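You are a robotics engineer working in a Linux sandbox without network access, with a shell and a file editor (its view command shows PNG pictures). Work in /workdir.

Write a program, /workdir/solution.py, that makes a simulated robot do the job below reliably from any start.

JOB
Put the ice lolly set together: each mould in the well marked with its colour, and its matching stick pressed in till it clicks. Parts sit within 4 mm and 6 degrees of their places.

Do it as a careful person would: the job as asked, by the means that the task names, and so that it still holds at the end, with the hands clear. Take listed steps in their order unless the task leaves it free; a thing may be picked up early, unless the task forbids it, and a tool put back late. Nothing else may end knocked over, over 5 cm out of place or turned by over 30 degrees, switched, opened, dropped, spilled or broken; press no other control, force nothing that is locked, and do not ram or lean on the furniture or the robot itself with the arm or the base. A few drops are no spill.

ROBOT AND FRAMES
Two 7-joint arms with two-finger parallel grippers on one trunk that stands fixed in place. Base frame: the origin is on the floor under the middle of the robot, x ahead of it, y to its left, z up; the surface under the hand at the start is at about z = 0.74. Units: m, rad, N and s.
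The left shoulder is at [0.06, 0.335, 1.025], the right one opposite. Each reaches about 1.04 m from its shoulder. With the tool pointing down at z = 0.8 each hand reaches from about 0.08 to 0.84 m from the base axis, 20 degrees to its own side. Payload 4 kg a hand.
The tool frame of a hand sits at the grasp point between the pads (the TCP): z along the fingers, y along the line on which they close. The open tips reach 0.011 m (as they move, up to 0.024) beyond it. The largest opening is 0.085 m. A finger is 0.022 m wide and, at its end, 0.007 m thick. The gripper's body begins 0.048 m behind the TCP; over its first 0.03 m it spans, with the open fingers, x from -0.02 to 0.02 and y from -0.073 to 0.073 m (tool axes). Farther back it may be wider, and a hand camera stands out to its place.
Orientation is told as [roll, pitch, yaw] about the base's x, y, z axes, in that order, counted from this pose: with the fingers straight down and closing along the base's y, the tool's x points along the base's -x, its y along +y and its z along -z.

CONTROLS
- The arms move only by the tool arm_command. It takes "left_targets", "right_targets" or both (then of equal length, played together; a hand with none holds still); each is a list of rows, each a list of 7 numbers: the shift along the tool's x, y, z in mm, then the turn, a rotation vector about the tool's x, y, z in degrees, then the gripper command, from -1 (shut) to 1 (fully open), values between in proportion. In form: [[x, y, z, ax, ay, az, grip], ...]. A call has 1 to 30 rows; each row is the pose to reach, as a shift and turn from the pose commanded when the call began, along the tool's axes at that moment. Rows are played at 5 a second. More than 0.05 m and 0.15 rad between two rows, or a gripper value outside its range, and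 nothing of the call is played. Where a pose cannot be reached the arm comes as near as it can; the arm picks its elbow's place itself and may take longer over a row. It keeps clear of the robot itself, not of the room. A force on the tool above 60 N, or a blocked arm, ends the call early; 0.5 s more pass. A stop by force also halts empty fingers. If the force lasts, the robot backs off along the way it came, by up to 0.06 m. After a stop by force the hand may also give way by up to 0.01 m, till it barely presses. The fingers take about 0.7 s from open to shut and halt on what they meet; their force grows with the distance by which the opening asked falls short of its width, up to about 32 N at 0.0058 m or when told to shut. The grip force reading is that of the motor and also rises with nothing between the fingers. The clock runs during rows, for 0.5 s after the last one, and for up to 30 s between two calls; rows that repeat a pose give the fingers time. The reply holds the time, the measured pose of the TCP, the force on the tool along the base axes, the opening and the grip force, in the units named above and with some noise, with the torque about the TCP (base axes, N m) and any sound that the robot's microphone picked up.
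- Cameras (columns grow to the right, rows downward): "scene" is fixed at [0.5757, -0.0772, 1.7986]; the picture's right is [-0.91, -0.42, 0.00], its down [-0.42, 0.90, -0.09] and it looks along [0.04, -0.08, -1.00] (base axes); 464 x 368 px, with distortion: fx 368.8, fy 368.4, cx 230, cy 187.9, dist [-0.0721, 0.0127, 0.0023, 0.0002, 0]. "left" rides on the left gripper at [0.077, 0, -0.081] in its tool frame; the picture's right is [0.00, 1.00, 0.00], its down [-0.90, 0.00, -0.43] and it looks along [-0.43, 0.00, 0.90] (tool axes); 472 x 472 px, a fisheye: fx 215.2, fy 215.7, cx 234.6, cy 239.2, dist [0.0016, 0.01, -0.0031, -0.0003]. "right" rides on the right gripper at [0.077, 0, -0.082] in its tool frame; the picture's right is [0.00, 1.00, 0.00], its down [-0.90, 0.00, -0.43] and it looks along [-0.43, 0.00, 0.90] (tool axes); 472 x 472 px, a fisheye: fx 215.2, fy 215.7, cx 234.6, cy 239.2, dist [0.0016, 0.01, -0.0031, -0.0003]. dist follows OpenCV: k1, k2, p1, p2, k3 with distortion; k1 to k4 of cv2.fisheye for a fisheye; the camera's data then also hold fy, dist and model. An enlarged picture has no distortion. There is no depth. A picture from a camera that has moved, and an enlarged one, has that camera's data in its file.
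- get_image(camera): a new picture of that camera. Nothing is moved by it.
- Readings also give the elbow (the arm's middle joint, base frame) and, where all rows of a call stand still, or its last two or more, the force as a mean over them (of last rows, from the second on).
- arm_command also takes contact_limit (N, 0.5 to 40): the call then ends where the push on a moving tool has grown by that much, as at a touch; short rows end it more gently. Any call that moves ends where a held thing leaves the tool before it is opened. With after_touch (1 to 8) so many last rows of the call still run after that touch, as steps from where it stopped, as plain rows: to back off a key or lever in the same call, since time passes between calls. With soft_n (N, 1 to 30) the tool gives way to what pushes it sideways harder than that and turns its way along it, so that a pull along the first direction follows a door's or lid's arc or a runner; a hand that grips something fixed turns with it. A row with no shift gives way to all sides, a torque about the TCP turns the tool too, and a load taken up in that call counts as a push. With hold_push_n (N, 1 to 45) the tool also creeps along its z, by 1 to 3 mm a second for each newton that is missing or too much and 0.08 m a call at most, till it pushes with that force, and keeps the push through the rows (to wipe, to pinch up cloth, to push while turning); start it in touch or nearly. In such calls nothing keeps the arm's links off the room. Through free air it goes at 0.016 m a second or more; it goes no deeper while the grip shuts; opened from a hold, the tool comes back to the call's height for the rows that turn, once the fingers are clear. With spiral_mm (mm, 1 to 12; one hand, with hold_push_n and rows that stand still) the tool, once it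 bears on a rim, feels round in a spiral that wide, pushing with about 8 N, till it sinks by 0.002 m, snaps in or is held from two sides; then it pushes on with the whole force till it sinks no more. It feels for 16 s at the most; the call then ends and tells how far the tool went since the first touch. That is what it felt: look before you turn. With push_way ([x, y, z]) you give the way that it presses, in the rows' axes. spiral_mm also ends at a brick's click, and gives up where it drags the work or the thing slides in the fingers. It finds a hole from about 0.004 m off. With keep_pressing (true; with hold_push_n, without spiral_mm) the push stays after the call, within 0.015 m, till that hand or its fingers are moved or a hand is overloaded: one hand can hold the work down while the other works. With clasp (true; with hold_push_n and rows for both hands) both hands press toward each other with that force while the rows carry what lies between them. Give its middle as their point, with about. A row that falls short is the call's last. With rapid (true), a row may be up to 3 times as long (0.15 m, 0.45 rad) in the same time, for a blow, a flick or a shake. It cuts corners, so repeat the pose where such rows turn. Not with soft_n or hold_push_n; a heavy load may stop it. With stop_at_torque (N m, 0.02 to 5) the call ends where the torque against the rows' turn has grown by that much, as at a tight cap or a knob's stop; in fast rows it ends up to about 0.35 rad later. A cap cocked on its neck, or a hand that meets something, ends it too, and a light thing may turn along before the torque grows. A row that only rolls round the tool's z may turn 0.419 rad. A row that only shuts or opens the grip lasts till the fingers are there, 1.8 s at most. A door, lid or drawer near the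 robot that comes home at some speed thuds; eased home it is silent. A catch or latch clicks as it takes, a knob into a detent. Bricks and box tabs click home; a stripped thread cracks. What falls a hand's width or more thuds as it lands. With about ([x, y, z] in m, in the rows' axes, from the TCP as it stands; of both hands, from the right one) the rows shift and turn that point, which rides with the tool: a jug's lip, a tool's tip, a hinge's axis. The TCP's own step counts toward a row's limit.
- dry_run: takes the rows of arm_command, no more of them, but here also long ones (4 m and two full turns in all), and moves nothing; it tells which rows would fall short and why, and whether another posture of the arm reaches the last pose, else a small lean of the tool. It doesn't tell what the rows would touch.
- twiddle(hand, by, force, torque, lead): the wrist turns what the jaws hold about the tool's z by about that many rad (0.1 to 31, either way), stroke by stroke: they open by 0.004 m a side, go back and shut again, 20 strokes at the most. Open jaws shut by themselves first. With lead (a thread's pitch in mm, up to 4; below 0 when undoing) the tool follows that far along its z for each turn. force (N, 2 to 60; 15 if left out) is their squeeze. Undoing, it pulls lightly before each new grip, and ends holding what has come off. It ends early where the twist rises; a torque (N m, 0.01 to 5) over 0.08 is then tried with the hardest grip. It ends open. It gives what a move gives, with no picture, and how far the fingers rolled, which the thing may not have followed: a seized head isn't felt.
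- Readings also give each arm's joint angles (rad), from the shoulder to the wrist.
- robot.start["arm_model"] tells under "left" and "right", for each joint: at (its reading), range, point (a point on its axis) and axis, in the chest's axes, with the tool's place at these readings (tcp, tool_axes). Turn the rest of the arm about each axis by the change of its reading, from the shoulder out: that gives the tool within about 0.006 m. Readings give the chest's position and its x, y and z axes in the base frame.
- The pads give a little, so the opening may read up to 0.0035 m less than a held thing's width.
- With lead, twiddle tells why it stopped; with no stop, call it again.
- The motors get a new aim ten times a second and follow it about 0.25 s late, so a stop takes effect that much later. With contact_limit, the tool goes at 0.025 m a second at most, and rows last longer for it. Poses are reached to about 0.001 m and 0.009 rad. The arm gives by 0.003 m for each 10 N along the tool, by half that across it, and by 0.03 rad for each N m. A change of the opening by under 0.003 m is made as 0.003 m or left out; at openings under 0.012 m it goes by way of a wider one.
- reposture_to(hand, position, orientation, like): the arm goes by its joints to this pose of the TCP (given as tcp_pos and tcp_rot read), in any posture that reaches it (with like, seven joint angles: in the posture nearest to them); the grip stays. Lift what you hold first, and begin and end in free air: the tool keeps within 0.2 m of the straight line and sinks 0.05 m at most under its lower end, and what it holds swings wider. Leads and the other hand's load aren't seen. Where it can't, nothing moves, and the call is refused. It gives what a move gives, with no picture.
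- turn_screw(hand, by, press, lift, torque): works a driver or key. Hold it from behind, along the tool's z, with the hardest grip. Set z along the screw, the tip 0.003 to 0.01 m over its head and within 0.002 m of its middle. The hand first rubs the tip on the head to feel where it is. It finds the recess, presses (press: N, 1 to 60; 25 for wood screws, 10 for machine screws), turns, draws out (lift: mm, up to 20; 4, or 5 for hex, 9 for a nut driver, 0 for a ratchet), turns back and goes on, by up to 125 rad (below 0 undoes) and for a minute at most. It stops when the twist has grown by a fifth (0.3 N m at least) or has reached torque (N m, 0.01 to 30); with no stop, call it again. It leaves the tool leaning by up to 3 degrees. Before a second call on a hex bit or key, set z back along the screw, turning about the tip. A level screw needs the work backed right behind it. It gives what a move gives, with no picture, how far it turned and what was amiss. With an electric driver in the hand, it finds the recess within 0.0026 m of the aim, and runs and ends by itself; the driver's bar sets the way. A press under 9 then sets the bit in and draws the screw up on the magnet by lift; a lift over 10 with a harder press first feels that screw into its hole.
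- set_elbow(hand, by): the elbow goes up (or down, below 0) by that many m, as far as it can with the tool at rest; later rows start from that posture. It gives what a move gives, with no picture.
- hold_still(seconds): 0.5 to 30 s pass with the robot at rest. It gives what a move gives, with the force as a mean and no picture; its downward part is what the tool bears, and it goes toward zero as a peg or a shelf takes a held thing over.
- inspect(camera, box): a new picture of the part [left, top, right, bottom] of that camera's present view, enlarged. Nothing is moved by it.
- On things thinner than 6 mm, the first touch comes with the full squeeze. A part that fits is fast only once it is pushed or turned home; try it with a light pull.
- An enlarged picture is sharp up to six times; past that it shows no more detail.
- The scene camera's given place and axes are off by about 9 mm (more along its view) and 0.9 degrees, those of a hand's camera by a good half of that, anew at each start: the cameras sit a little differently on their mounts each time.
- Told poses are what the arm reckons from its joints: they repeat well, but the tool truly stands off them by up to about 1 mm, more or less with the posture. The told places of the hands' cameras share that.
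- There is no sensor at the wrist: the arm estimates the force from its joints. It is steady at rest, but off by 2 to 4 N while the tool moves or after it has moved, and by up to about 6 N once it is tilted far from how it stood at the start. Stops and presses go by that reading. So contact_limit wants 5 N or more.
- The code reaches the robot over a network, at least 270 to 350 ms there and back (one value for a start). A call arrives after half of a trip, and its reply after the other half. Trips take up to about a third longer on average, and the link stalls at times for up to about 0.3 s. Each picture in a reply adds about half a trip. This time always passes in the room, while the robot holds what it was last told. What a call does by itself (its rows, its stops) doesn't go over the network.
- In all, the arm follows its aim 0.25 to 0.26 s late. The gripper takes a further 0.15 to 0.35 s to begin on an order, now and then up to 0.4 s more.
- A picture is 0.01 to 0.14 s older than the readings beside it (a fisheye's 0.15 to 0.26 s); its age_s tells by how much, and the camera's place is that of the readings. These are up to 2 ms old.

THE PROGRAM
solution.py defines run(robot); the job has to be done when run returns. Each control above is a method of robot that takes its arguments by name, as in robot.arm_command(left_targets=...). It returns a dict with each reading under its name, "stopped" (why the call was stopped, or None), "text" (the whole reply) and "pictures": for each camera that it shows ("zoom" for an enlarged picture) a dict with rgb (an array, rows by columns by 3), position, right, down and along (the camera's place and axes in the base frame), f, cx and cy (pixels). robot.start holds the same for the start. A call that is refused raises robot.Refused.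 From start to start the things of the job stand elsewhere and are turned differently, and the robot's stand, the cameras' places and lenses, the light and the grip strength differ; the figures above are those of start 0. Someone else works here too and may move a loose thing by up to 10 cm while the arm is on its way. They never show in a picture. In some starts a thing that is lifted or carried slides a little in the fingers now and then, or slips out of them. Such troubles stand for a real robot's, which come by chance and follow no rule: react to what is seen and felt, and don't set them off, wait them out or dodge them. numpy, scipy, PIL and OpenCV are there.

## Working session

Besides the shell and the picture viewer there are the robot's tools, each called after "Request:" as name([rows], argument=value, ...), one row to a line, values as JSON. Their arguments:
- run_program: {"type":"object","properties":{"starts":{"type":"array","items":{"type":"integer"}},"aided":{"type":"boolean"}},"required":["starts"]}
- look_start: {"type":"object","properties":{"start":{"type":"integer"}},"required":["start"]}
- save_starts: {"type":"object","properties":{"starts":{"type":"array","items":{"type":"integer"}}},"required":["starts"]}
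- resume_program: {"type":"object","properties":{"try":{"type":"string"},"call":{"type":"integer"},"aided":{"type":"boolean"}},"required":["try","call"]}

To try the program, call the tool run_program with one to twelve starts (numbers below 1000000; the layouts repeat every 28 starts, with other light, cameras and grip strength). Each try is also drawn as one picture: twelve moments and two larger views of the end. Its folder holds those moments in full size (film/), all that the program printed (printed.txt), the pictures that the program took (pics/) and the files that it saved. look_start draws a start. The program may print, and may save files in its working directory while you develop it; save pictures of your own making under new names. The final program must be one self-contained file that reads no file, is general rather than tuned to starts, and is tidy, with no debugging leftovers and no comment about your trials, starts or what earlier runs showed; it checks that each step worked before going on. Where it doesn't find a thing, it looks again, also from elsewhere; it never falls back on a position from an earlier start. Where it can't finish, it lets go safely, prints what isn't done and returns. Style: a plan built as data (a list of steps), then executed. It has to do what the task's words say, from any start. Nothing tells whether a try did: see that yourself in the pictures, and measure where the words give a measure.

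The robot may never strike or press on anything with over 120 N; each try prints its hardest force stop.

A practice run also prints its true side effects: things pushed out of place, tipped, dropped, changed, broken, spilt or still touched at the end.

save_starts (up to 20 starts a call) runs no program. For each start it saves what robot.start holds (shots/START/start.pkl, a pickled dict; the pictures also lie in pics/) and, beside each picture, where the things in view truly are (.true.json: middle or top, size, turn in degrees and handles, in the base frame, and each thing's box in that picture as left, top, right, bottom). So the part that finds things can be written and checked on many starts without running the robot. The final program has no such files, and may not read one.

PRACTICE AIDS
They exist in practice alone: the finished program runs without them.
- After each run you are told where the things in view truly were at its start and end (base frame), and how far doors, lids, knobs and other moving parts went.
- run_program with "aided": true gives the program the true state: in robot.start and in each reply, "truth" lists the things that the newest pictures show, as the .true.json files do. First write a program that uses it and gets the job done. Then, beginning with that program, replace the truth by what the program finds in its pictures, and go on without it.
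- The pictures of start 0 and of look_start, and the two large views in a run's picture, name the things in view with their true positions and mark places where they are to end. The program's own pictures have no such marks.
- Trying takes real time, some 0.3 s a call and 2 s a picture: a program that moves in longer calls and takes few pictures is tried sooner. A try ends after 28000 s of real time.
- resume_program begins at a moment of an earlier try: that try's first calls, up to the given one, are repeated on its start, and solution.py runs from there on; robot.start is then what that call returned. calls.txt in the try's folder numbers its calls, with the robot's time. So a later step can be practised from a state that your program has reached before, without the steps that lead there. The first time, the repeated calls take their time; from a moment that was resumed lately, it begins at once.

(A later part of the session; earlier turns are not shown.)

View /workdir/v/ends035.png

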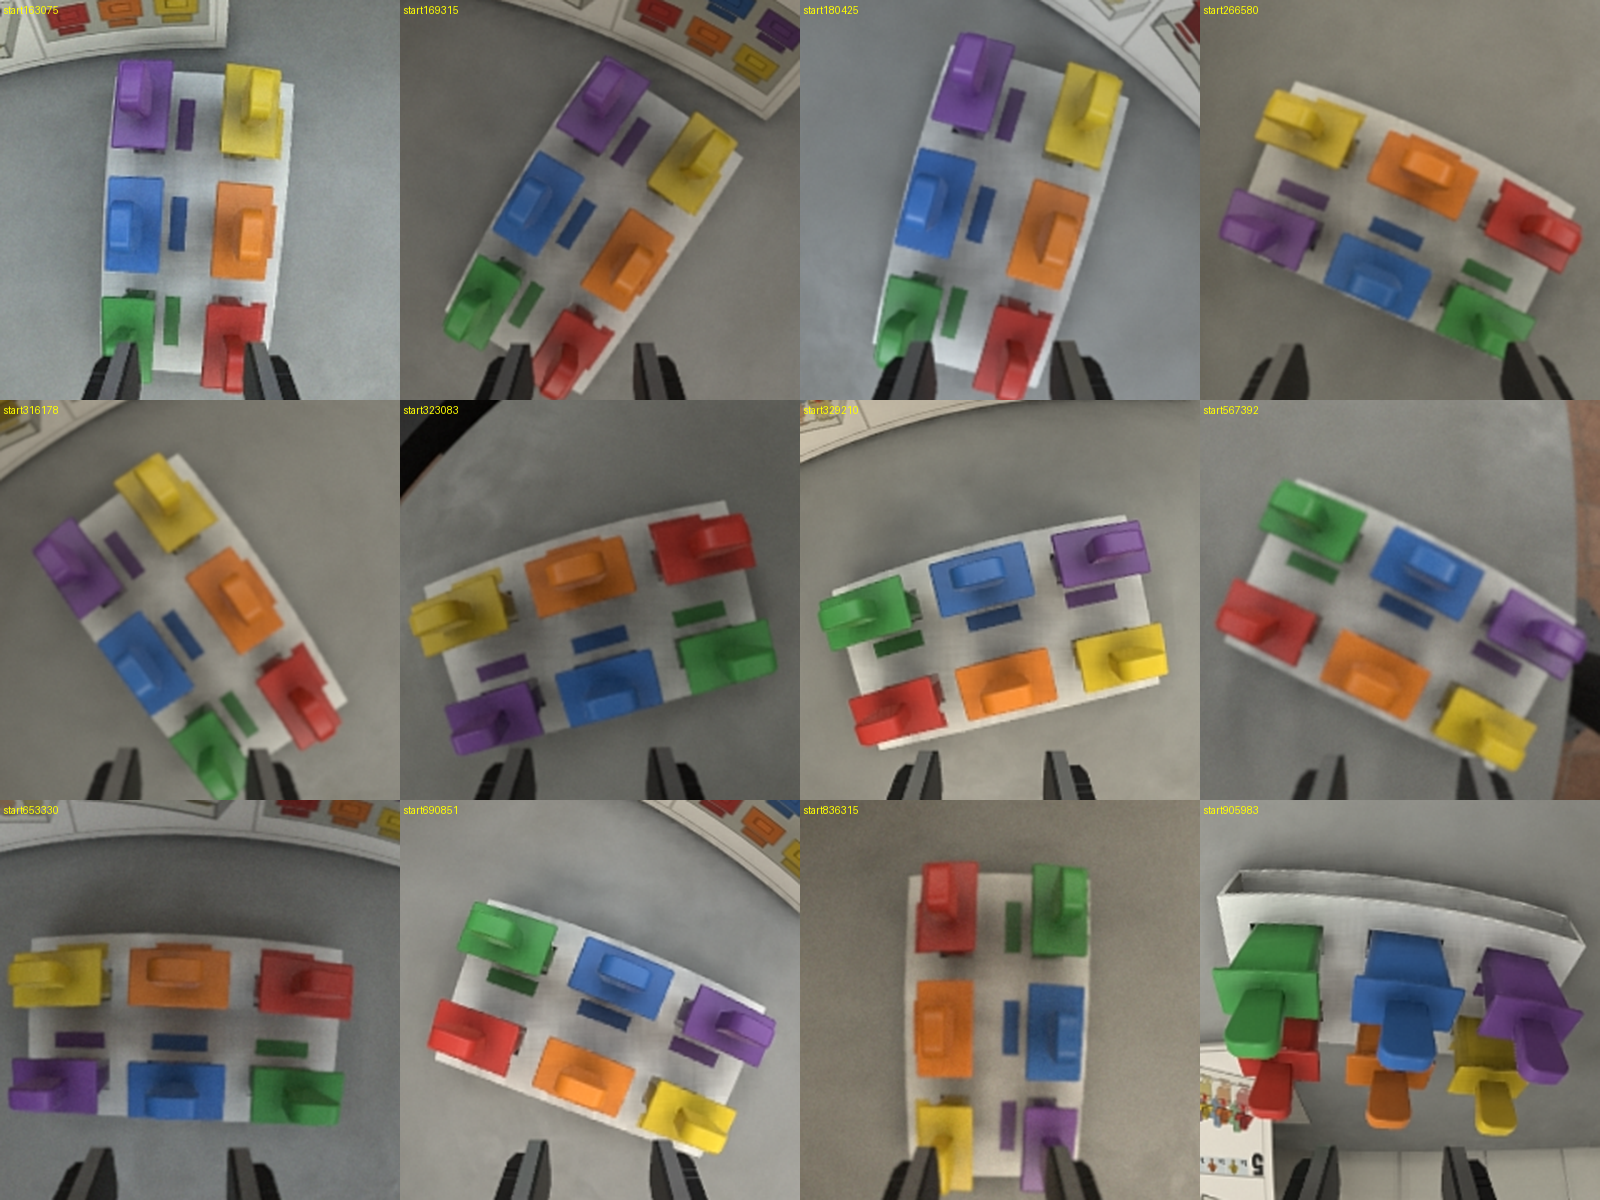

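Request:
run_program(starts=[936780,620625,752718,741682,93396,513605,865124,951733,110553,238221,645874,898319])

```text
start 936780: the program ran to its end; ended at 1229 s after 576 calls; force stops 0; side effects: none; picture: runs/036_start936780/film.png
truly, at the start (base frame, m): lolly stand middle [0.623, -0.201, 0.76], turned -81.0 degrees; red lolly mould middle [0.713, 0.313, 0.782], turned 40.0 degrees; orange lolly mould middle [0.4, -0.317, 0.782], turned -122.0 degrees; yellow lolly mould middle [0.773, -0.439, 0.782], turned 51.0 degrees; green lolly mould middle [0.497, -0.255, 0.782], turned -62.0 degrees; blue lolly mould middle [0.564, 0.014, 0.782], turned -72.0 degrees; purple lolly mould middle [0.629, -0.374, 0.782], turned 109.0 degrees; red lolly stick middle [0.838, -0.554, 0.76], turned -136.0 degrees; orange lolly stick middle [0.66, 0.212, 0.76], turned 96.0 degrees; yellow lolly stick middle [0.466, 0.303, 0.76], turned 135.0 degrees; green lolly stick middle [0.502, -0.481, 0.76], turned 170.0 degrees; blue lolly stick middle [0.305, -0.552, 0.76], turned -49.0 degrees; purple lolly stick middle [0.342, 0.103, 0.76], turned 105.0 degrees; stick holder middle [0.56, 0.25, 0.772], turned -90.0 degrees; stick holder middle [0.56, -0.63, 0.772], turned -90.0 degrees
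truly, at the end (base frame, m): lolly stand middle [0.624, -0.201, 0.76], turned -81.0 degrees; red lolly mould middle [0.583, -0.132, 0.786], turned -81.0 degrees; orange lolly mould middle [0.595, -0.206, 0.786], turned 99.0 degrees; yellow lolly mould middle [0.606, -0.28, 0.786], turned 99.0 degrees; green lolly mould middle [0.648, -0.121, 0.786], turned -81.0 degrees; blue lolly mould middle [0.659, -0.195, 0.786], turned -81.0 degrees; purple lolly mould middle [0.672, -0.269, 0.786], turned -81.0 degrees; red lolly stick middle [0.583, -0.132, 0.819], turned 100.0 degrees; orange lolly stick middle [0.595, -0.207, 0.819], turned 99.0 degrees; yellow lolly stick middle [0.606, -0.281, 0.819], turned 99.0 degrees; green lolly stick middle [0.648, -0.12, 0.819], turned 99.0 degrees; blue lolly stick middle [0.659, -0.195, 0.819], turned 99.0 degrees; purple lolly stick middle [0.672, -0.27, 0.819], turned 99.0 degrees; stick holder middle [0.56, -0.63, 0.772], turned -90.0 degrees
seat stick yellow: the yellow stick slipped out of the fingers
All moulds are in their wells, and all sticks clicked in.

start 620625: the program ran to its end; ended at 1435 s after 635 calls; force stops 0; side effects: none; picture: runs/036_start620625/film.png
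truly, at the start (base frame, m): lolly stand middle [0.607, -0.112, 0.76], turned -99.0 degrees; red lolly mould middle [0.472, 0.201, 0.782], turned -129.0 degrees; orange lolly mould middle [0.548, -0.292, 0.782], turned -169.0 degrees; yellow lolly mould middle [0.735, -0.29, 0.782], turned 148.0 degrees; green lolly mould middle [0.423, -0.059, 0.782], turned 33.0 degrees; blue lolly mould middle [0.44, 0.012, 0.782], turned 90.0 degrees; purple lolly mould middle [0.752, -0.545, 0.782], turned -28.0 degrees; red lolly stick middle [0.362, -0.441, 0.76], turned -74.0 degrees; orange lolly stick middle [0.48, 0.101, 0.76], turned -95.0 degrees; yellow lolly stick middle [0.726, 0.227, 0.76], turned -176.0 degrees; green lolly stick middle [0.494, -0.605, 0.759], turned -137.0 degrees; blue lolly stick middle [0.594, -0.397, 0.76], turned 46.0 degrees; purple lolly stick middle [0.587, 0.426, 0.76], turned 152.0 degrees; stick holder middle [0.533, 0.345, 0.772], turned -95.0 degrees
truly, at the end (base frame, m): lolly stand middle [0.608, -0.112, 0.76], turned -99.0 degrees; red lolly mould middle [0.59, -0.034, 0.786], turned -99.0 degrees; orange lolly mould middle [0.579, -0.107, 0.786], turned -99.0 degrees; yellow lolly mould middle [0.567, -0.181, 0.786], turned 81.0 degrees; green lolly mould middle [0.656, -0.044, 0.786], turned 81.0 degrees; blue lolly mould middle [0.644, -0.117, 0.786], turned 81.0 degrees; purple lolly mould middle [0.632, -0.191, 0.786], turned 81.0 degrees; red lolly stick middle [0.59, -0.033, 0.819], turned 81.0 degrees; orange lolly stick middle [0.579, -0.106, 0.819], turned 82.0 degrees; yellow lolly stick middle [0.567, -0.182, 0.819], turned 81.0 degrees; green lolly stick middle [0.655, -0.045, 0.819], turned 81.0 degrees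; blue lolly stick middle [0.644, -0.118, 0.819], turned 82.0 degrees; purple lolly stick middle [0.632, -0.191, 0.819], turned 81.0 degrees; stick holder middle [0.56, -0.53, 0.772], turned -90.0 degrees
All moulds are in their wells, and all sticks clicked in.

start 752718: the program ran to its end; ended at 1466 s after 659 calls; force stops 0; side effects: none; picture: runs/036_start752718/film.png
truly, at the start (base frame, m): lolly stand middle [0.606, -0.126, 0.76], turned 94.0 degrees; red lolly mould middle [0.743, -0.195, 0.782], turned 73.0 degrees; orange lolly mould middle [0.65, -0.308, 0.782], turned -63.0 degrees; yellow lolly mould middle [0.517, -0.366, 0.782], turned 45.0 degrees; green lolly mould middle [0.62, 0.065, 0.782], turned -117.0 degrees; blue lolly mould middle [0.754, -0.111, 0.782], turned -99.0 degrees; purple lolly mould middle [0.456, 0.031, 0.782], turned 68.0 degrees; red lolly stick middle [0.58, -0.441, 0.76], turned 90.0 degrees; orange lolly stick middle [0.705, 0.279, 0.76], turned -90.0 degrees; yellow lolly stick middle [0.573, 0.187, 0.76], turned -84.0 degrees; green lolly stick middle [0.641, -0.643, 0.76], turned -100.0 degrees; blue lolly stick middle [0.714, -0.489, 0.76], turned 77.0 degrees; purple lolly stick middle [0.404, 0.265, 0.76], turned -88.0 degrees; stick holder middle [0.61, 0.35, 0.772], turned -90.0 degrees
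truly, at the end (base frame, m): lolly stand middle [0.606, -0.126, 0.76], turned 95.0 degrees; red lolly mould middle [0.643, -0.199, 0.786], turned 95.0 degrees; orange lolly mould middle [0.636, -0.124, 0.786], turned 95.0 degrees; yellow lolly mould middle [0.631, -0.049, 0.786], turned 95.0 degrees; green lolly mould middle [0.576, -0.204, 0.786], turned -85.0 degrees; blue lolly mould middle [0.571, -0.129, 0.786], turned -86.0 degrees; purple lolly mould middle [0.565, -0.055, 0.786], turned 95.0 degrees; red lolly stick middle [0.643, -0.199, 0.819], turned 95.0 degrees; orange lolly stick middle [0.636, -0.124, 0.819], turned 93.0 degrees; yellow lolly stick middle [0.631, -0.049, 0.819], turned 95.0 degrees; green lolly stick middle [0.576, -0.204, 0.819], turned 95.0 degrees; blue lolly stick middle [0.571, -0.13, 0.819], turned 94.0 degrees; purple lolly stick middle [0.565, -0.056, 0.819], turned 95.0 degrees; stick holder middle [0.61, -0.53, 0.772], turned -90.0 degrees
All moulds are in their wells, and all sticks clicked in.

start 741682: the program ran to its end; ended at 1271 s after 605 calls; force stops 0; side effects: none; picture: runs/036_start741682/film.png
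truly, at the start (base frame, m): lolly stand middle [0.604, -0.254, 0.76], turned -137.0 degrees; red lolly mould middle [0.352, -0.072, 0.782], turned 160.0 degrees; orange lolly mould middle [0.616, -0.452, 0.782], turned 142.0 degrees; yellow lolly mould middle [0.458, -0.576, 0.782], turned -96.0 degrees; green lolly mould middle [0.476, 0.105, 0.782], turned -71.0 degrees; blue lolly mould middle [0.556, 0.122, 0.782], turned 133.0 degrees; purple lolly mould middle [0.43, -0.245, 0.782], turned 87.0 degrees; red lolly stick middle [0.581, -0.781, 0.76], turned -160.0 degrees; orange lolly stick middle [0.573, -0.035, 0.76], turned 108.0 degrees; yellow lolly stick middle [0.36, 0.104, 0.76], turned 22.0 degrees; green lolly stick middle [0.38, -0.338, 0.76], turned -152.0 degrees; blue lolly stick middle [0.308, -0.694, 0.76], turned -96.0 degrees; purple lolly stick middle [0.643, 0.095, 0.76], turned -2.0 degrees; stick holder middle [0.624, -0.657, 0.772], turned -75.0 degrees; stick holder middle [0.56, 0.25, 0.772], turned -90.0 degrees
truly, at the end (base frame, m): lolly stand middle [0.605, -0.254, 0.76], turned -137.0 degrees; red lolly mould middle [0.64, -0.181, 0.786], turned 43.0 degrees; orange lolly mould middle [0.585, -0.232, 0.786], turned -137.0 degrees; yellow lolly mould middle [0.53, -0.283, 0.786], turned -137.0 degrees; green lolly mould middle [0.685, -0.229, 0.786], turned -137.0 degrees; blue lolly mould middle [0.63, -0.281, 0.786], turned 43.0 degrees; purple lolly mould middle [0.575, -0.332, 0.786], turned 43.0 degrees; red lolly stick middle [0.64, -0.18, 0.819], turned -137.0 degrees; orange lolly stick middle [0.586, -0.232, 0.819], turned 43.0 degrees; yellow lolly stick middle [0.531, -0.283, 0.819], turned 42.0 degrees;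 green lolly stick middle [0.685, -0.229, 0.819], turned 43.0 degrees; blue lolly stick middle [0.63, -0.28, 0.819], turned 43.0 degrees; purple lolly stick middle [0.576, -0.332, 0.819], turned 42.0 degrees; stick holder middle [0.624, -0.657, 0.772], turned -75.0 degrees
seat stick red: the red stick slipped out of the fingers
All moulds are in their wells, and all sticks clicked in.

start 93396: the program ran to its end; ended at 1588 s after 721 calls; force stops 0; side effects: none; picture: runs/036_start93396/film.png
truly, at the start (base frame, m): lolly stand middle [0.423, -0.181, 0.76], turned -23.0 degrees; red lolly mould middle [0.39, -0.005, 0.782], turned 141.0 degrees; orange lolly mould middle [0.709, -0.465, 0.782], turned -172.0 degrees; yellow lolly mould middle [0.773, -0.253, 0.782], turned 137.0 degrees; green lolly mould middle [0.586, 0.085, 0.782], turned -130.0 degrees; blue lolly mould middle [0.702, 0.063, 0.782], turned -45.0 degrees; purple lolly mould middle [0.639, -0.194, 0.782], turned 178.0 degrees; red lolly stick middle [0.64, -0.308, 0.76], turned 33.0 degrees; orange lolly stick middle [0.697, 0.307, 0.76], turned -15.0 degrees; yellow lolly stick middle [0.481, 0.003, 0.76], turned 6.0 degrees; green lolly stick middle [0.473, -0.588, 0.76], turned -135.0 degrees; blue lolly stick middle [0.475, -0.359, 0.76], turned -86.0 degrees; purple lolly stick middle [0.545, 0.315, 0.799], turned -8.0 degrees; stick holder middle [0.567, 0.28, 0.772], turned -82.0 degrees; stick holder middle [0.588, -0.556, 0.772], turned -88.0 degrees
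truly, at the end (base frame, m): lolly stand middle [0.423, -0.181, 0.76], turned -23.0 degrees; red lolly mould middle [0.343, -0.179, 0.786], turned 157.0 degrees; orange lolly mould middle [0.411, -0.208, 0.786], turned -24.0 degrees; yellow lolly mould middle [0.48, -0.239, 0.786], turned -23.0 degrees; green lolly mould middle [0.37, -0.118, 0.786], turned -24.0 degrees; blue lolly mould middle [0.437, -0.148, 0.786], turned 157.0 degrees; purple lolly mould middle [0.507, -0.179, 0.786], turned 157.0 degrees; red lolly stick middle [0.343, -0.179, 0.819], turned -23.0 degrees; orange lolly stick middle [0.411, -0.208, 0.819], turned -24.0 degrees; yellow lolly stick middle [0.48, -0.239, 0.819], turned 156.0 degrees; green lolly stick middle [0.37, -0.118, 0.819], turned -24.0 degrees; blue lolly stick middle [0.438, -0.149, 0.819], turned -23.0 degrees; purple lolly stick middle [0.507, -0.179, 0.819], turned -23.0 degrees; stick holder middle [0.588, -0.556, 0.772], turned -88.0 degrees
seat mould blue: the blue mould slipped out of the fingers
seat stick blue: the blue stick slipped out of the fingers
All moulds are in their wells, and all sticks clicked in.

start 513605: the program ran to its end; ended at 1498 s after 675 calls; force stops 0; side effects: none; picture: runs/036_start513605/film.png
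truly, at the start (base frame, m): lolly stand middle [0.543, -0.151, 0.76], turned -89.0 degrees; red lolly mould middle [0.333, 0.147, 0.782], turned 82.0 degrees; orange lolly mould middle [0.425, -0.268, 0.782], turned 83.0 degrees; yellow lolly mould middle [0.505, -0.376, 0.782], turned 120.0 degrees; green lolly mould middle [0.519, 0.14, 0.782], turned -51.0 degrees; blue lolly mould middle [0.615, 0.125, 0.782], turned 49.0 degrees; purple lolly mould middle [0.737, -0.15, 0.782], turned 61.0 degrees; red lolly stick middle [0.431, -0.675, 0.76], turned -147.0 degrees; orange lolly stick middle [0.7, 0.015, 0.76], turned 141.0 degrees; yellow lolly stick middle [0.786, 0.224, 0.76], turned 6.0 degrees; green lolly stick middle [0.724, -0.381, 0.76], turned 171.0 degrees; blue lolly stick middle [0.629, -0.426, 0.76], turned 112.0 degrees; purple lolly stick middle [0.702, 0.155, 0.76], turned 94.0 degrees; stick holder middle [0.56, 0.3, 0.772], turned -90.0 degrees
truly, at the end (base frame, m): lolly stand middle [0.543, -0.151, 0.76], turned -89.0 degrees; red lolly mould middle [0.511, -0.077, 0.786], turned -89.0 degrees; orange lolly mould middle [0.514, -0.151, 0.786], turned 91.0 degrees; yellow lolly mould middle [0.516, -0.227, 0.786], turned 91.0 degrees; green lolly mould middle [0.578, -0.075, 0.786], turned -89.0 degrees; blue lolly mould middle [0.58, -0.15, 0.786], turned 91.0 degrees; purple lolly mould middle [0.582, -0.225, 0.786], turned 91.0 degrees; red lolly stick middle [0.511, -0.077, 0.819], turned 91.0 degrees; orange lolly stick middle [0.514, -0.152, 0.819], turned 91.0 degrees; yellow lolly stick middle [0.516, -0.228, 0.819], turned 91.0 degrees; green lolly stick middle [0.578, -0.075, 0.819], turned 91.0 degrees; blue lolly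 stick middle [0.58, -0.15, 0.819], turned 91.0 degrees; purple lolly stick middle [0.582, -0.226, 0.819], turned 91.0 degrees; stick holder middle [0.56, -0.58, 0.772], turned -90.0 degrees
seat stick blue: the wood holder is not where it was
All moulds are in their wells, and all sticks clicked in.

start 865124: the program ran to its end; ended at 1567 s after 692 calls; force stops 0; side effects: none; picture: runs/036_start865124/film.png
truly, at the start (base frame, m): lolly stand middle [0.559, -0.091, 0.76], turned -89.0 degrees; red lolly mould middle [0.755, 0.047, 0.782], turned 133.0 degrees; orange lolly mould middle [0.318, -0.399, 0.782], turned 12.0 degrees; yellow lolly mould middle [0.674, -0.053, 0.782], turned 58.0 degrees; green lolly mould middle [0.486, 0.087, 0.782], turned -7.0 degrees; blue lolly mould middle [0.388, 0.218, 0.782], turned -23.0 degrees; purple lolly mould middle [0.401, -0.184, 0.782], turned -99.0 degrees; red lolly stick middle [0.371, -0.28, 0.76], turned -72.0 degrees; orange lolly stick middle [0.579, 0.159, 0.76], turned -104.0 degrees; yellow lolly stick middle [0.554, 0.473, 0.76], turned -149.0 degrees; green lolly stick middle [0.652, -0.288, 0.76], turned 93.0 degrees; blue lolly stick middle [0.422, -0.402, 0.76], turned -90.0 degrees; purple lolly stick middle [0.42, 0.368, 0.76], turned 148.0 degrees; stick holder middle [0.56, 0.35, 0.772], turned -90.0 degrees
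truly, at the end (base frame, m): lolly stand middle [0.56, -0.092, 0.76], turned -89.0 degrees; red lolly mould middle [0.529, -0.019, 0.786], turned 91.0 degrees; orange lolly mould middle [0.53, -0.092, 0.786], turned -89.0 degrees; yellow lolly mould middle [0.531, -0.168, 0.786], turned 91.0 degrees; green lolly mould middle [0.594, -0.017, 0.786], turned -89.0 degrees; blue lolly mould middle [0.596, -0.092, 0.786], turned 91.0 degrees; purple lolly mould middle [0.597, -0.167, 0.786], turned -89.0 degrees; red lolly stick middle [0.529, -0.018, 0.819], turned 91.0 degrees; orange lolly stick middle [0.53, -0.092, 0.819], turned 91.0 degrees; yellow lolly stick middle [0.531, -0.168, 0.819], turned 91.0 degrees; green lolly stick middle [0.594, -0.018, 0.819], turned 91.0 degrees; blue lolly stick middle [0.596, -0.093, 0.819], turned 91.0 degrees; purple lolly stick middle [0.597, -0.168, 0.819], turned 91.0 degrees; stick holder middle [0.56, -0.53, 0.772], turned -90.0 degrees
seat stick purple: the purple stick slipped out of the fingers
seat stick red: the red stick slipped out of the fingers
All moulds are in their wells, and all sticks clicked in.

start 951733: the program ran to its end; ended at 1465 s after 704 calls; force stops 0; side effects: none; picture: runs/036_start951733/film.png
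truly, at the start (base frame, m): lolly stand middle [0.466, -0.371, 0.76], turned -110.0 degrees; red lolly mould middle [0.534, -0.187, 0.782], turned 110.0 degrees; orange lolly mould middle [0.399, -0.569, 0.782], turned 86.0 degrees; yellow lolly mould middle [0.69, -0.305, 0.782], turned -92.0 degrees; green lolly mould middle [0.623, -0.039, 0.782], turned -64.0 degrees; blue lolly mould middle [0.492, 0.068, 0.782], turned -116.0 degrees; purple lolly mould middle [0.661, -0.235, 0.782], turned 131.0 degrees; red lolly stick middle [0.7, -0.393, 0.76], turned -87.0 degrees; orange lolly stick middle [0.432, -0.114, 0.76], turned 64.0 degrees; yellow lolly stick middle [0.336, 0.094, 0.76], turned -91.0 degrees; green lolly stick middle [0.772, -0.663, 0.76], turned 20.0 degrees; blue lolly stick middle [0.672, -0.506, 0.76], turned -89.0 degrees; purple lolly stick middle [0.592, 0.313, 0.76], turned 169.0 degrees; stick holder middle [0.56, 0.2, 0.772], turned -90.0 degrees; stick holder middle [0.56, -0.68, 0.772], turned -90.0 degrees
truly, at the end (base frame, m): lolly stand middle [0.467, -0.37, 0.76], turned -110.0 degrees; red lolly mould middle [0.466, -0.289, 0.786], turned 70.0 degrees; orange lolly mould middle [0.439, -0.359, 0.786], turned 69.0 degrees; yellow lolly mould middle [0.413, -0.43, 0.786], turned -111.0 degrees; green lolly mould middle [0.527, -0.313, 0.786], turned -110.0 degrees; blue lolly mould middle [0.501, -0.383, 0.786], turned -110.0 degrees; purple lolly mould middle [0.475, -0.453, 0.786], turned -110.0 degrees; red lolly stick middle [0.465, -0.29, 0.819], turned 69.0 degrees; orange lolly stick middle [0.439, -0.359, 0.819], turned -110.0 degrees; yellow lolly stick middle [0.413, -0.43, 0.819], turned -110.0 degrees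; green lolly stick middle [0.527, -0.313, 0.819], turned 70.0 degrees; blue lolly stick middle [0.501, -0.384, 0.819], turned 69.0 degrees; purple lolly stick middle [0.475, -0.453, 0.819], turned 69.0 degrees; stick holder middle [0.56, -0.68, 0.772], turned -90.0 degrees
All moulds are in their wells, and all sticks clicked in.

start 110553: the program ran to its end; ended at 1252 s after 600 calls; force stops 0; side effects: none; picture: runs/036_start110553/film.png
truly, at the start (base frame, m): lolly stand middle [0.552, -0.269, 0.76], turned -21.0 degrees; red lolly mould middle [0.743, 0.001, 0.782], turned -155.0 degrees; orange lolly mould middle [0.769, -0.28, 0.782], turned -29.0 degrees; yellow lolly mould middle [0.418, -0.509, 0.782], turned 78.0 degrees; green lolly mould middle [0.767, -0.198, 0.782], turned -43.0 degrees; blue lolly mould middle [0.665, 0.091, 0.782], turned 48.0 degrees; purple lolly mould middle [0.67, -0.48, 0.782], turned 126.0 degrees; red lolly stick middle [0.542, -0.777, 0.76], turned 148.0 degrees; orange lolly stick middle [0.438, -0.014, 0.76], turned 145.0 degrees; yellow lolly stick middle [0.448, 0.245, 0.76], turned -50.0 degrees; green lolly stick middle [0.785, -0.727, 0.76], turned -103.0 degrees; blue lolly stick middle [0.791, -0.535, 0.76], turned 74.0 degrees; purple lolly stick middle [0.59, -0.058, 0.76], turned -22.0 degrees; stick holder middle [0.61, -0.68, 0.772], turned -90.0 degrees; stick holder middle [0.61, 0.2, 0.772], turned -90.0 degrees
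truly, at the end (base frame, m): lolly stand middle [0.553, -0.269, 0.76], turned -21.0 degrees; red lolly mould middle [0.472, -0.27, 0.786], turned -21.0 degrees; orange lolly mould middle [0.542, -0.298, 0.786], turned -21.0 degrees; yellow lolly mould middle [0.612, -0.324, 0.786], turned 159.0 degrees; green lolly mould middle [0.496, -0.209, 0.786], turned -21.0 degrees; blue lolly mould middle [0.566, -0.236, 0.786], turned -21.0 degrees; purple lolly mould middle [0.636, -0.262, 0.786], turned 159.0 degrees; red lolly stick middle [0.472, -0.27, 0.819], turned 159.0 degrees; orange lolly stick middle [0.542, -0.298, 0.819], turned 159.0 degrees; yellow lolly stick middle [0.612, -0.324, 0.819], turned 159.0 degrees; green lolly stick middle [0.496, -0.209, 0.819], turned -21.0 degrees; blue lolly stick middle [0.565, -0.236, 0.819], turned 159.0 degrees; purple lolly stick middle [0.637, -0.262, 0.819], turned 159.0 degrees; stick holder middle [0.61, -0.68, 0.772], turned -90.0 degrees
All moulds are in their wells, and all sticks clicked in.

start 238221: the program ran to its end; ended at 1131 s after 517 calls; force stops 0; side effects: none; picture: runs/036_start238221/film.png
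truly, at the start (base frame, m): lolly stand middle [0.595, -0.091, 0.76], turned -84.0 degrees; red lolly mould middle [0.458, -0.105, 0.782], turned 25.0 degrees; orange lolly mould middle [0.393, -0.391, 0.782], turned 67.0 degrees; yellow lolly mould middle [0.491, -0.372, 0.782], turned -151.0 degrees; green lolly mould middle [0.741, -0.132, 0.782], turned 43.0 degrees; blue lolly mould middle [0.363, 0.003, 0.782], turned 18.0 degrees; purple lolly mould middle [0.565, -0.422, 0.782], turned -166.0 degrees; red lolly stick middle [0.636, -0.313, 0.76], turned -60.0 degrees; orange lolly stick middle [0.508, 0.108, 0.76], turned -109.0 degrees; yellow lolly stick middle [0.41, 0.082, 0.76], turned -83.0 degrees; green lolly stick middle [0.525, -0.552, 0.76], turned -101.0 degrees; blue lolly stick middle [0.413, -0.703, 0.76], turned -119.0 degrees; purple lolly stick middle [0.649, 0.138, 0.76], turned -55.0 degrees; stick holder middle [0.56, 0.25, 0.772], turned -90.0 degrees; stick holder middle [0.56, -0.63, 0.772], turned -90.0 degrees
truly, at the end (base frame, m): lolly stand middle [0.597, -0.09, 0.76], turned -85.0 degrees; red lolly mould middle [0.561, -0.019, 0.786], turned -84.0 degrees; orange lolly mould middle [0.568, -0.093, 0.786], turned 95.0 degrees; yellow lolly mould middle [0.575, -0.168, 0.786], turned 95.0 degrees; green lolly mould middle [0.627, -0.012, 0.786], turned 95.0 degrees; blue lolly mould middle [0.634, -0.087, 0.786], turned 95.0 degrees; purple lolly mould middle [0.641, -0.163, 0.786], turned -85.0 degrees; red lolly stick middle [0.561, -0.019, 0.819], turned 95.0 degrees; orange lolly stick middle [0.568, -0.092, 0.819], turned 96.0 degrees; yellow lolly stick middle [0.575, -0.169, 0.819], turned 96.0 degrees; green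 lolly stick middle [0.627, -0.012, 0.819], turned 95.0 degrees; blue lolly stick middle [0.634, -0.088, 0.819], turned 95.0 degrees; purple lolly stick middle [0.641, -0.163, 0.819], turned 95.0 degrees; stick holder middle [0.56, -0.63, 0.772], turned -90.0 degrees
All moulds are in their wells, and all sticks clicked in.

start 645874: the program ran to its end; ended at 1456 s after 648 calls; force stops 0; side effects: none; picture: runs/036_start645874/film.png
truly, at the start (base frame, m): lolly stand middle [0.705, -0.087, 0.76], turned -34.0 degrees; red lolly mould middle [0.507, 0.088, 0.782], turned -126.0 degrees; orange lolly mould middle [0.581, -0.272, 0.782], turned 65.0 degrees; yellow lolly mould middle [0.604, -0.389, 0.782], turned 111.0 degrees; green lolly mould middle [0.446, 0.189, 0.782], turned 124.0 degrees; blue lolly mould middle [0.811, 0.282, 0.782], turned 7.0 degrees; purple lolly mould middle [0.471, -0.07, 0.782], turned -99.0 degrees; red lolly stick middle [0.722, -0.328, 0.76], turned 6.0 degrees; orange lolly stick middle [0.545, 0.221, 0.76], turned -122.0 degrees; yellow lolly stick middle [0.743, 0.432, 0.76], turned 111.0 degrees; green lolly stick middle [0.489, -0.23, 0.76], turned 130.0 degrees; blue lolly stick middle [0.451, -0.576, 0.76], turned 58.0 degrees; purple lolly stick middle [0.795, 0.141, 0.76], turned -125.0 degrees; stick holder middle [0.66, 0.35, 0.772], turned -90.0 degrees; stick holder middle [0.66, -0.53, 0.772], turned -90.0 degrees
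truly, at the end (base frame, m): lolly stand middle [0.709, -0.088, 0.76], turned -33.0 degrees; red lolly mould middle [0.63, -0.071, 0.786], turned 147.0 degrees; orange lolly mould middle [0.693, -0.113, 0.786], turned -34.0 degrees; yellow lolly mould middle [0.755, -0.154, 0.786], turned 147.0 degrees; green lolly mould middle [0.666, -0.017, 0.786], turned -33.0 degrees; blue lolly mould middle [0.729, -0.058, 0.786], turned -34.0 degrees; purple lolly mould middle [0.791, -0.099, 0.786], turned -34.0 degrees; red lolly stick middle [0.63, -0.072, 0.819], turned 147.0 degrees; orange lolly stick middle [0.693, -0.114, 0.819], turned 146.0 degrees; yellow lolly stick middle [0.756, -0.154, 0.819], turned 147.0 degrees; green lolly stick middle [0.666, -0.016, 0.819], turned 147.0 degrees; blue lolly stick middle [0.729, -0.058, 0.819], turned 146.0 degrees; purple lolly stick middle [0.792, -0.099, 0.819], turned -34.0 degrees
All moulds are in their wells, and all sticks clicked in.

start 898319: the program ran to its end; ended at 1174 s after 537 calls; force stops 0; side effects: none; picture: runs/036_start898319/film.png
truly, at the start (base frame, m): lolly stand middle [0.498, -0.217, 0.76], turned 164.0 degrees; red lolly mould middle [0.749, 0.031, 0.782], turned -104.0 degrees; orange lolly mould middle [0.714, -0.133, 0.782], turned -54.0 degrees; yellow lolly mould middle [0.56, -0.511, 0.782], turned 118.0 degrees; green lolly mould middle [0.675, -0.333, 0.782], turned -158.0 degrees; blue lolly mould middle [0.84, 0.143, 0.782], turned -82.0 degrees; purple lolly mould middle [0.744, -0.282, 0.782], turned -52.0 degrees; red lolly stick middle [0.718, -0.467, 0.76], turned 43.0 degrees; orange lolly stick middle [0.386, 0.0, 0.76], turned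 110.0 degrees; yellow lolly stick middle [0.635, -0.052, 0.76], turned -79.0 degrees; green lolly stick middle [0.4, -0.584, 0.76], turned -87.0 degrees; blue lolly stick middle [0.485, -0.385, 0.76], turned -26.0 degrees; purple lolly stick middle [0.602, 0.072, 0.76], turned -26.0 degrees; stick holder middle [0.61, -0.68, 0.772], turned -90.0 degrees; stick holder middle [0.61, 0.2, 0.772], turned -90.0 degrees
truly, at the end (base frame, m): lolly stand middle [0.499, -0.217, 0.76], turned 164.0 degrees; red lolly mould middle [0.579, -0.208, 0.786], turned 164.0 degrees; orange lolly mould middle [0.508, -0.189, 0.786], turned -16.0 degrees; yellow lolly mould middle [0.436, -0.168, 0.786], turned 164.0 degrees; green lolly mould middle [0.562, -0.273, 0.786], turned 164.0 degrees; blue lolly mould middle [0.489, -0.252, 0.786], turned 164.0 degrees; purple lolly mould middle [0.418, -0.231, 0.786], turned 164.0 degrees; red lolly stick middle [0.579, -0.208, 0.819], turned 165.0 degrees; orange lolly stick middle [0.509, -0.189, 0.819], turned -16.0 degrees; yellow lolly stick middle [0.436, -0.168, 0.819], turned -16.0 degrees; green lolly stick middle [0.562, -0.273, 0.819], turned 163.0 degrees; blue lolly stick middle [0.489, -0.252, 0.819], turned 164.0 degrees; purple lolly stick middle [0.417, -0.231, 0.819], turned 164.0 degrees; stick holder middle [0.61, -0.68, 0.772], turned -90.0 degrees
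All moulds are in their wells, and all sticks clicked in.
```

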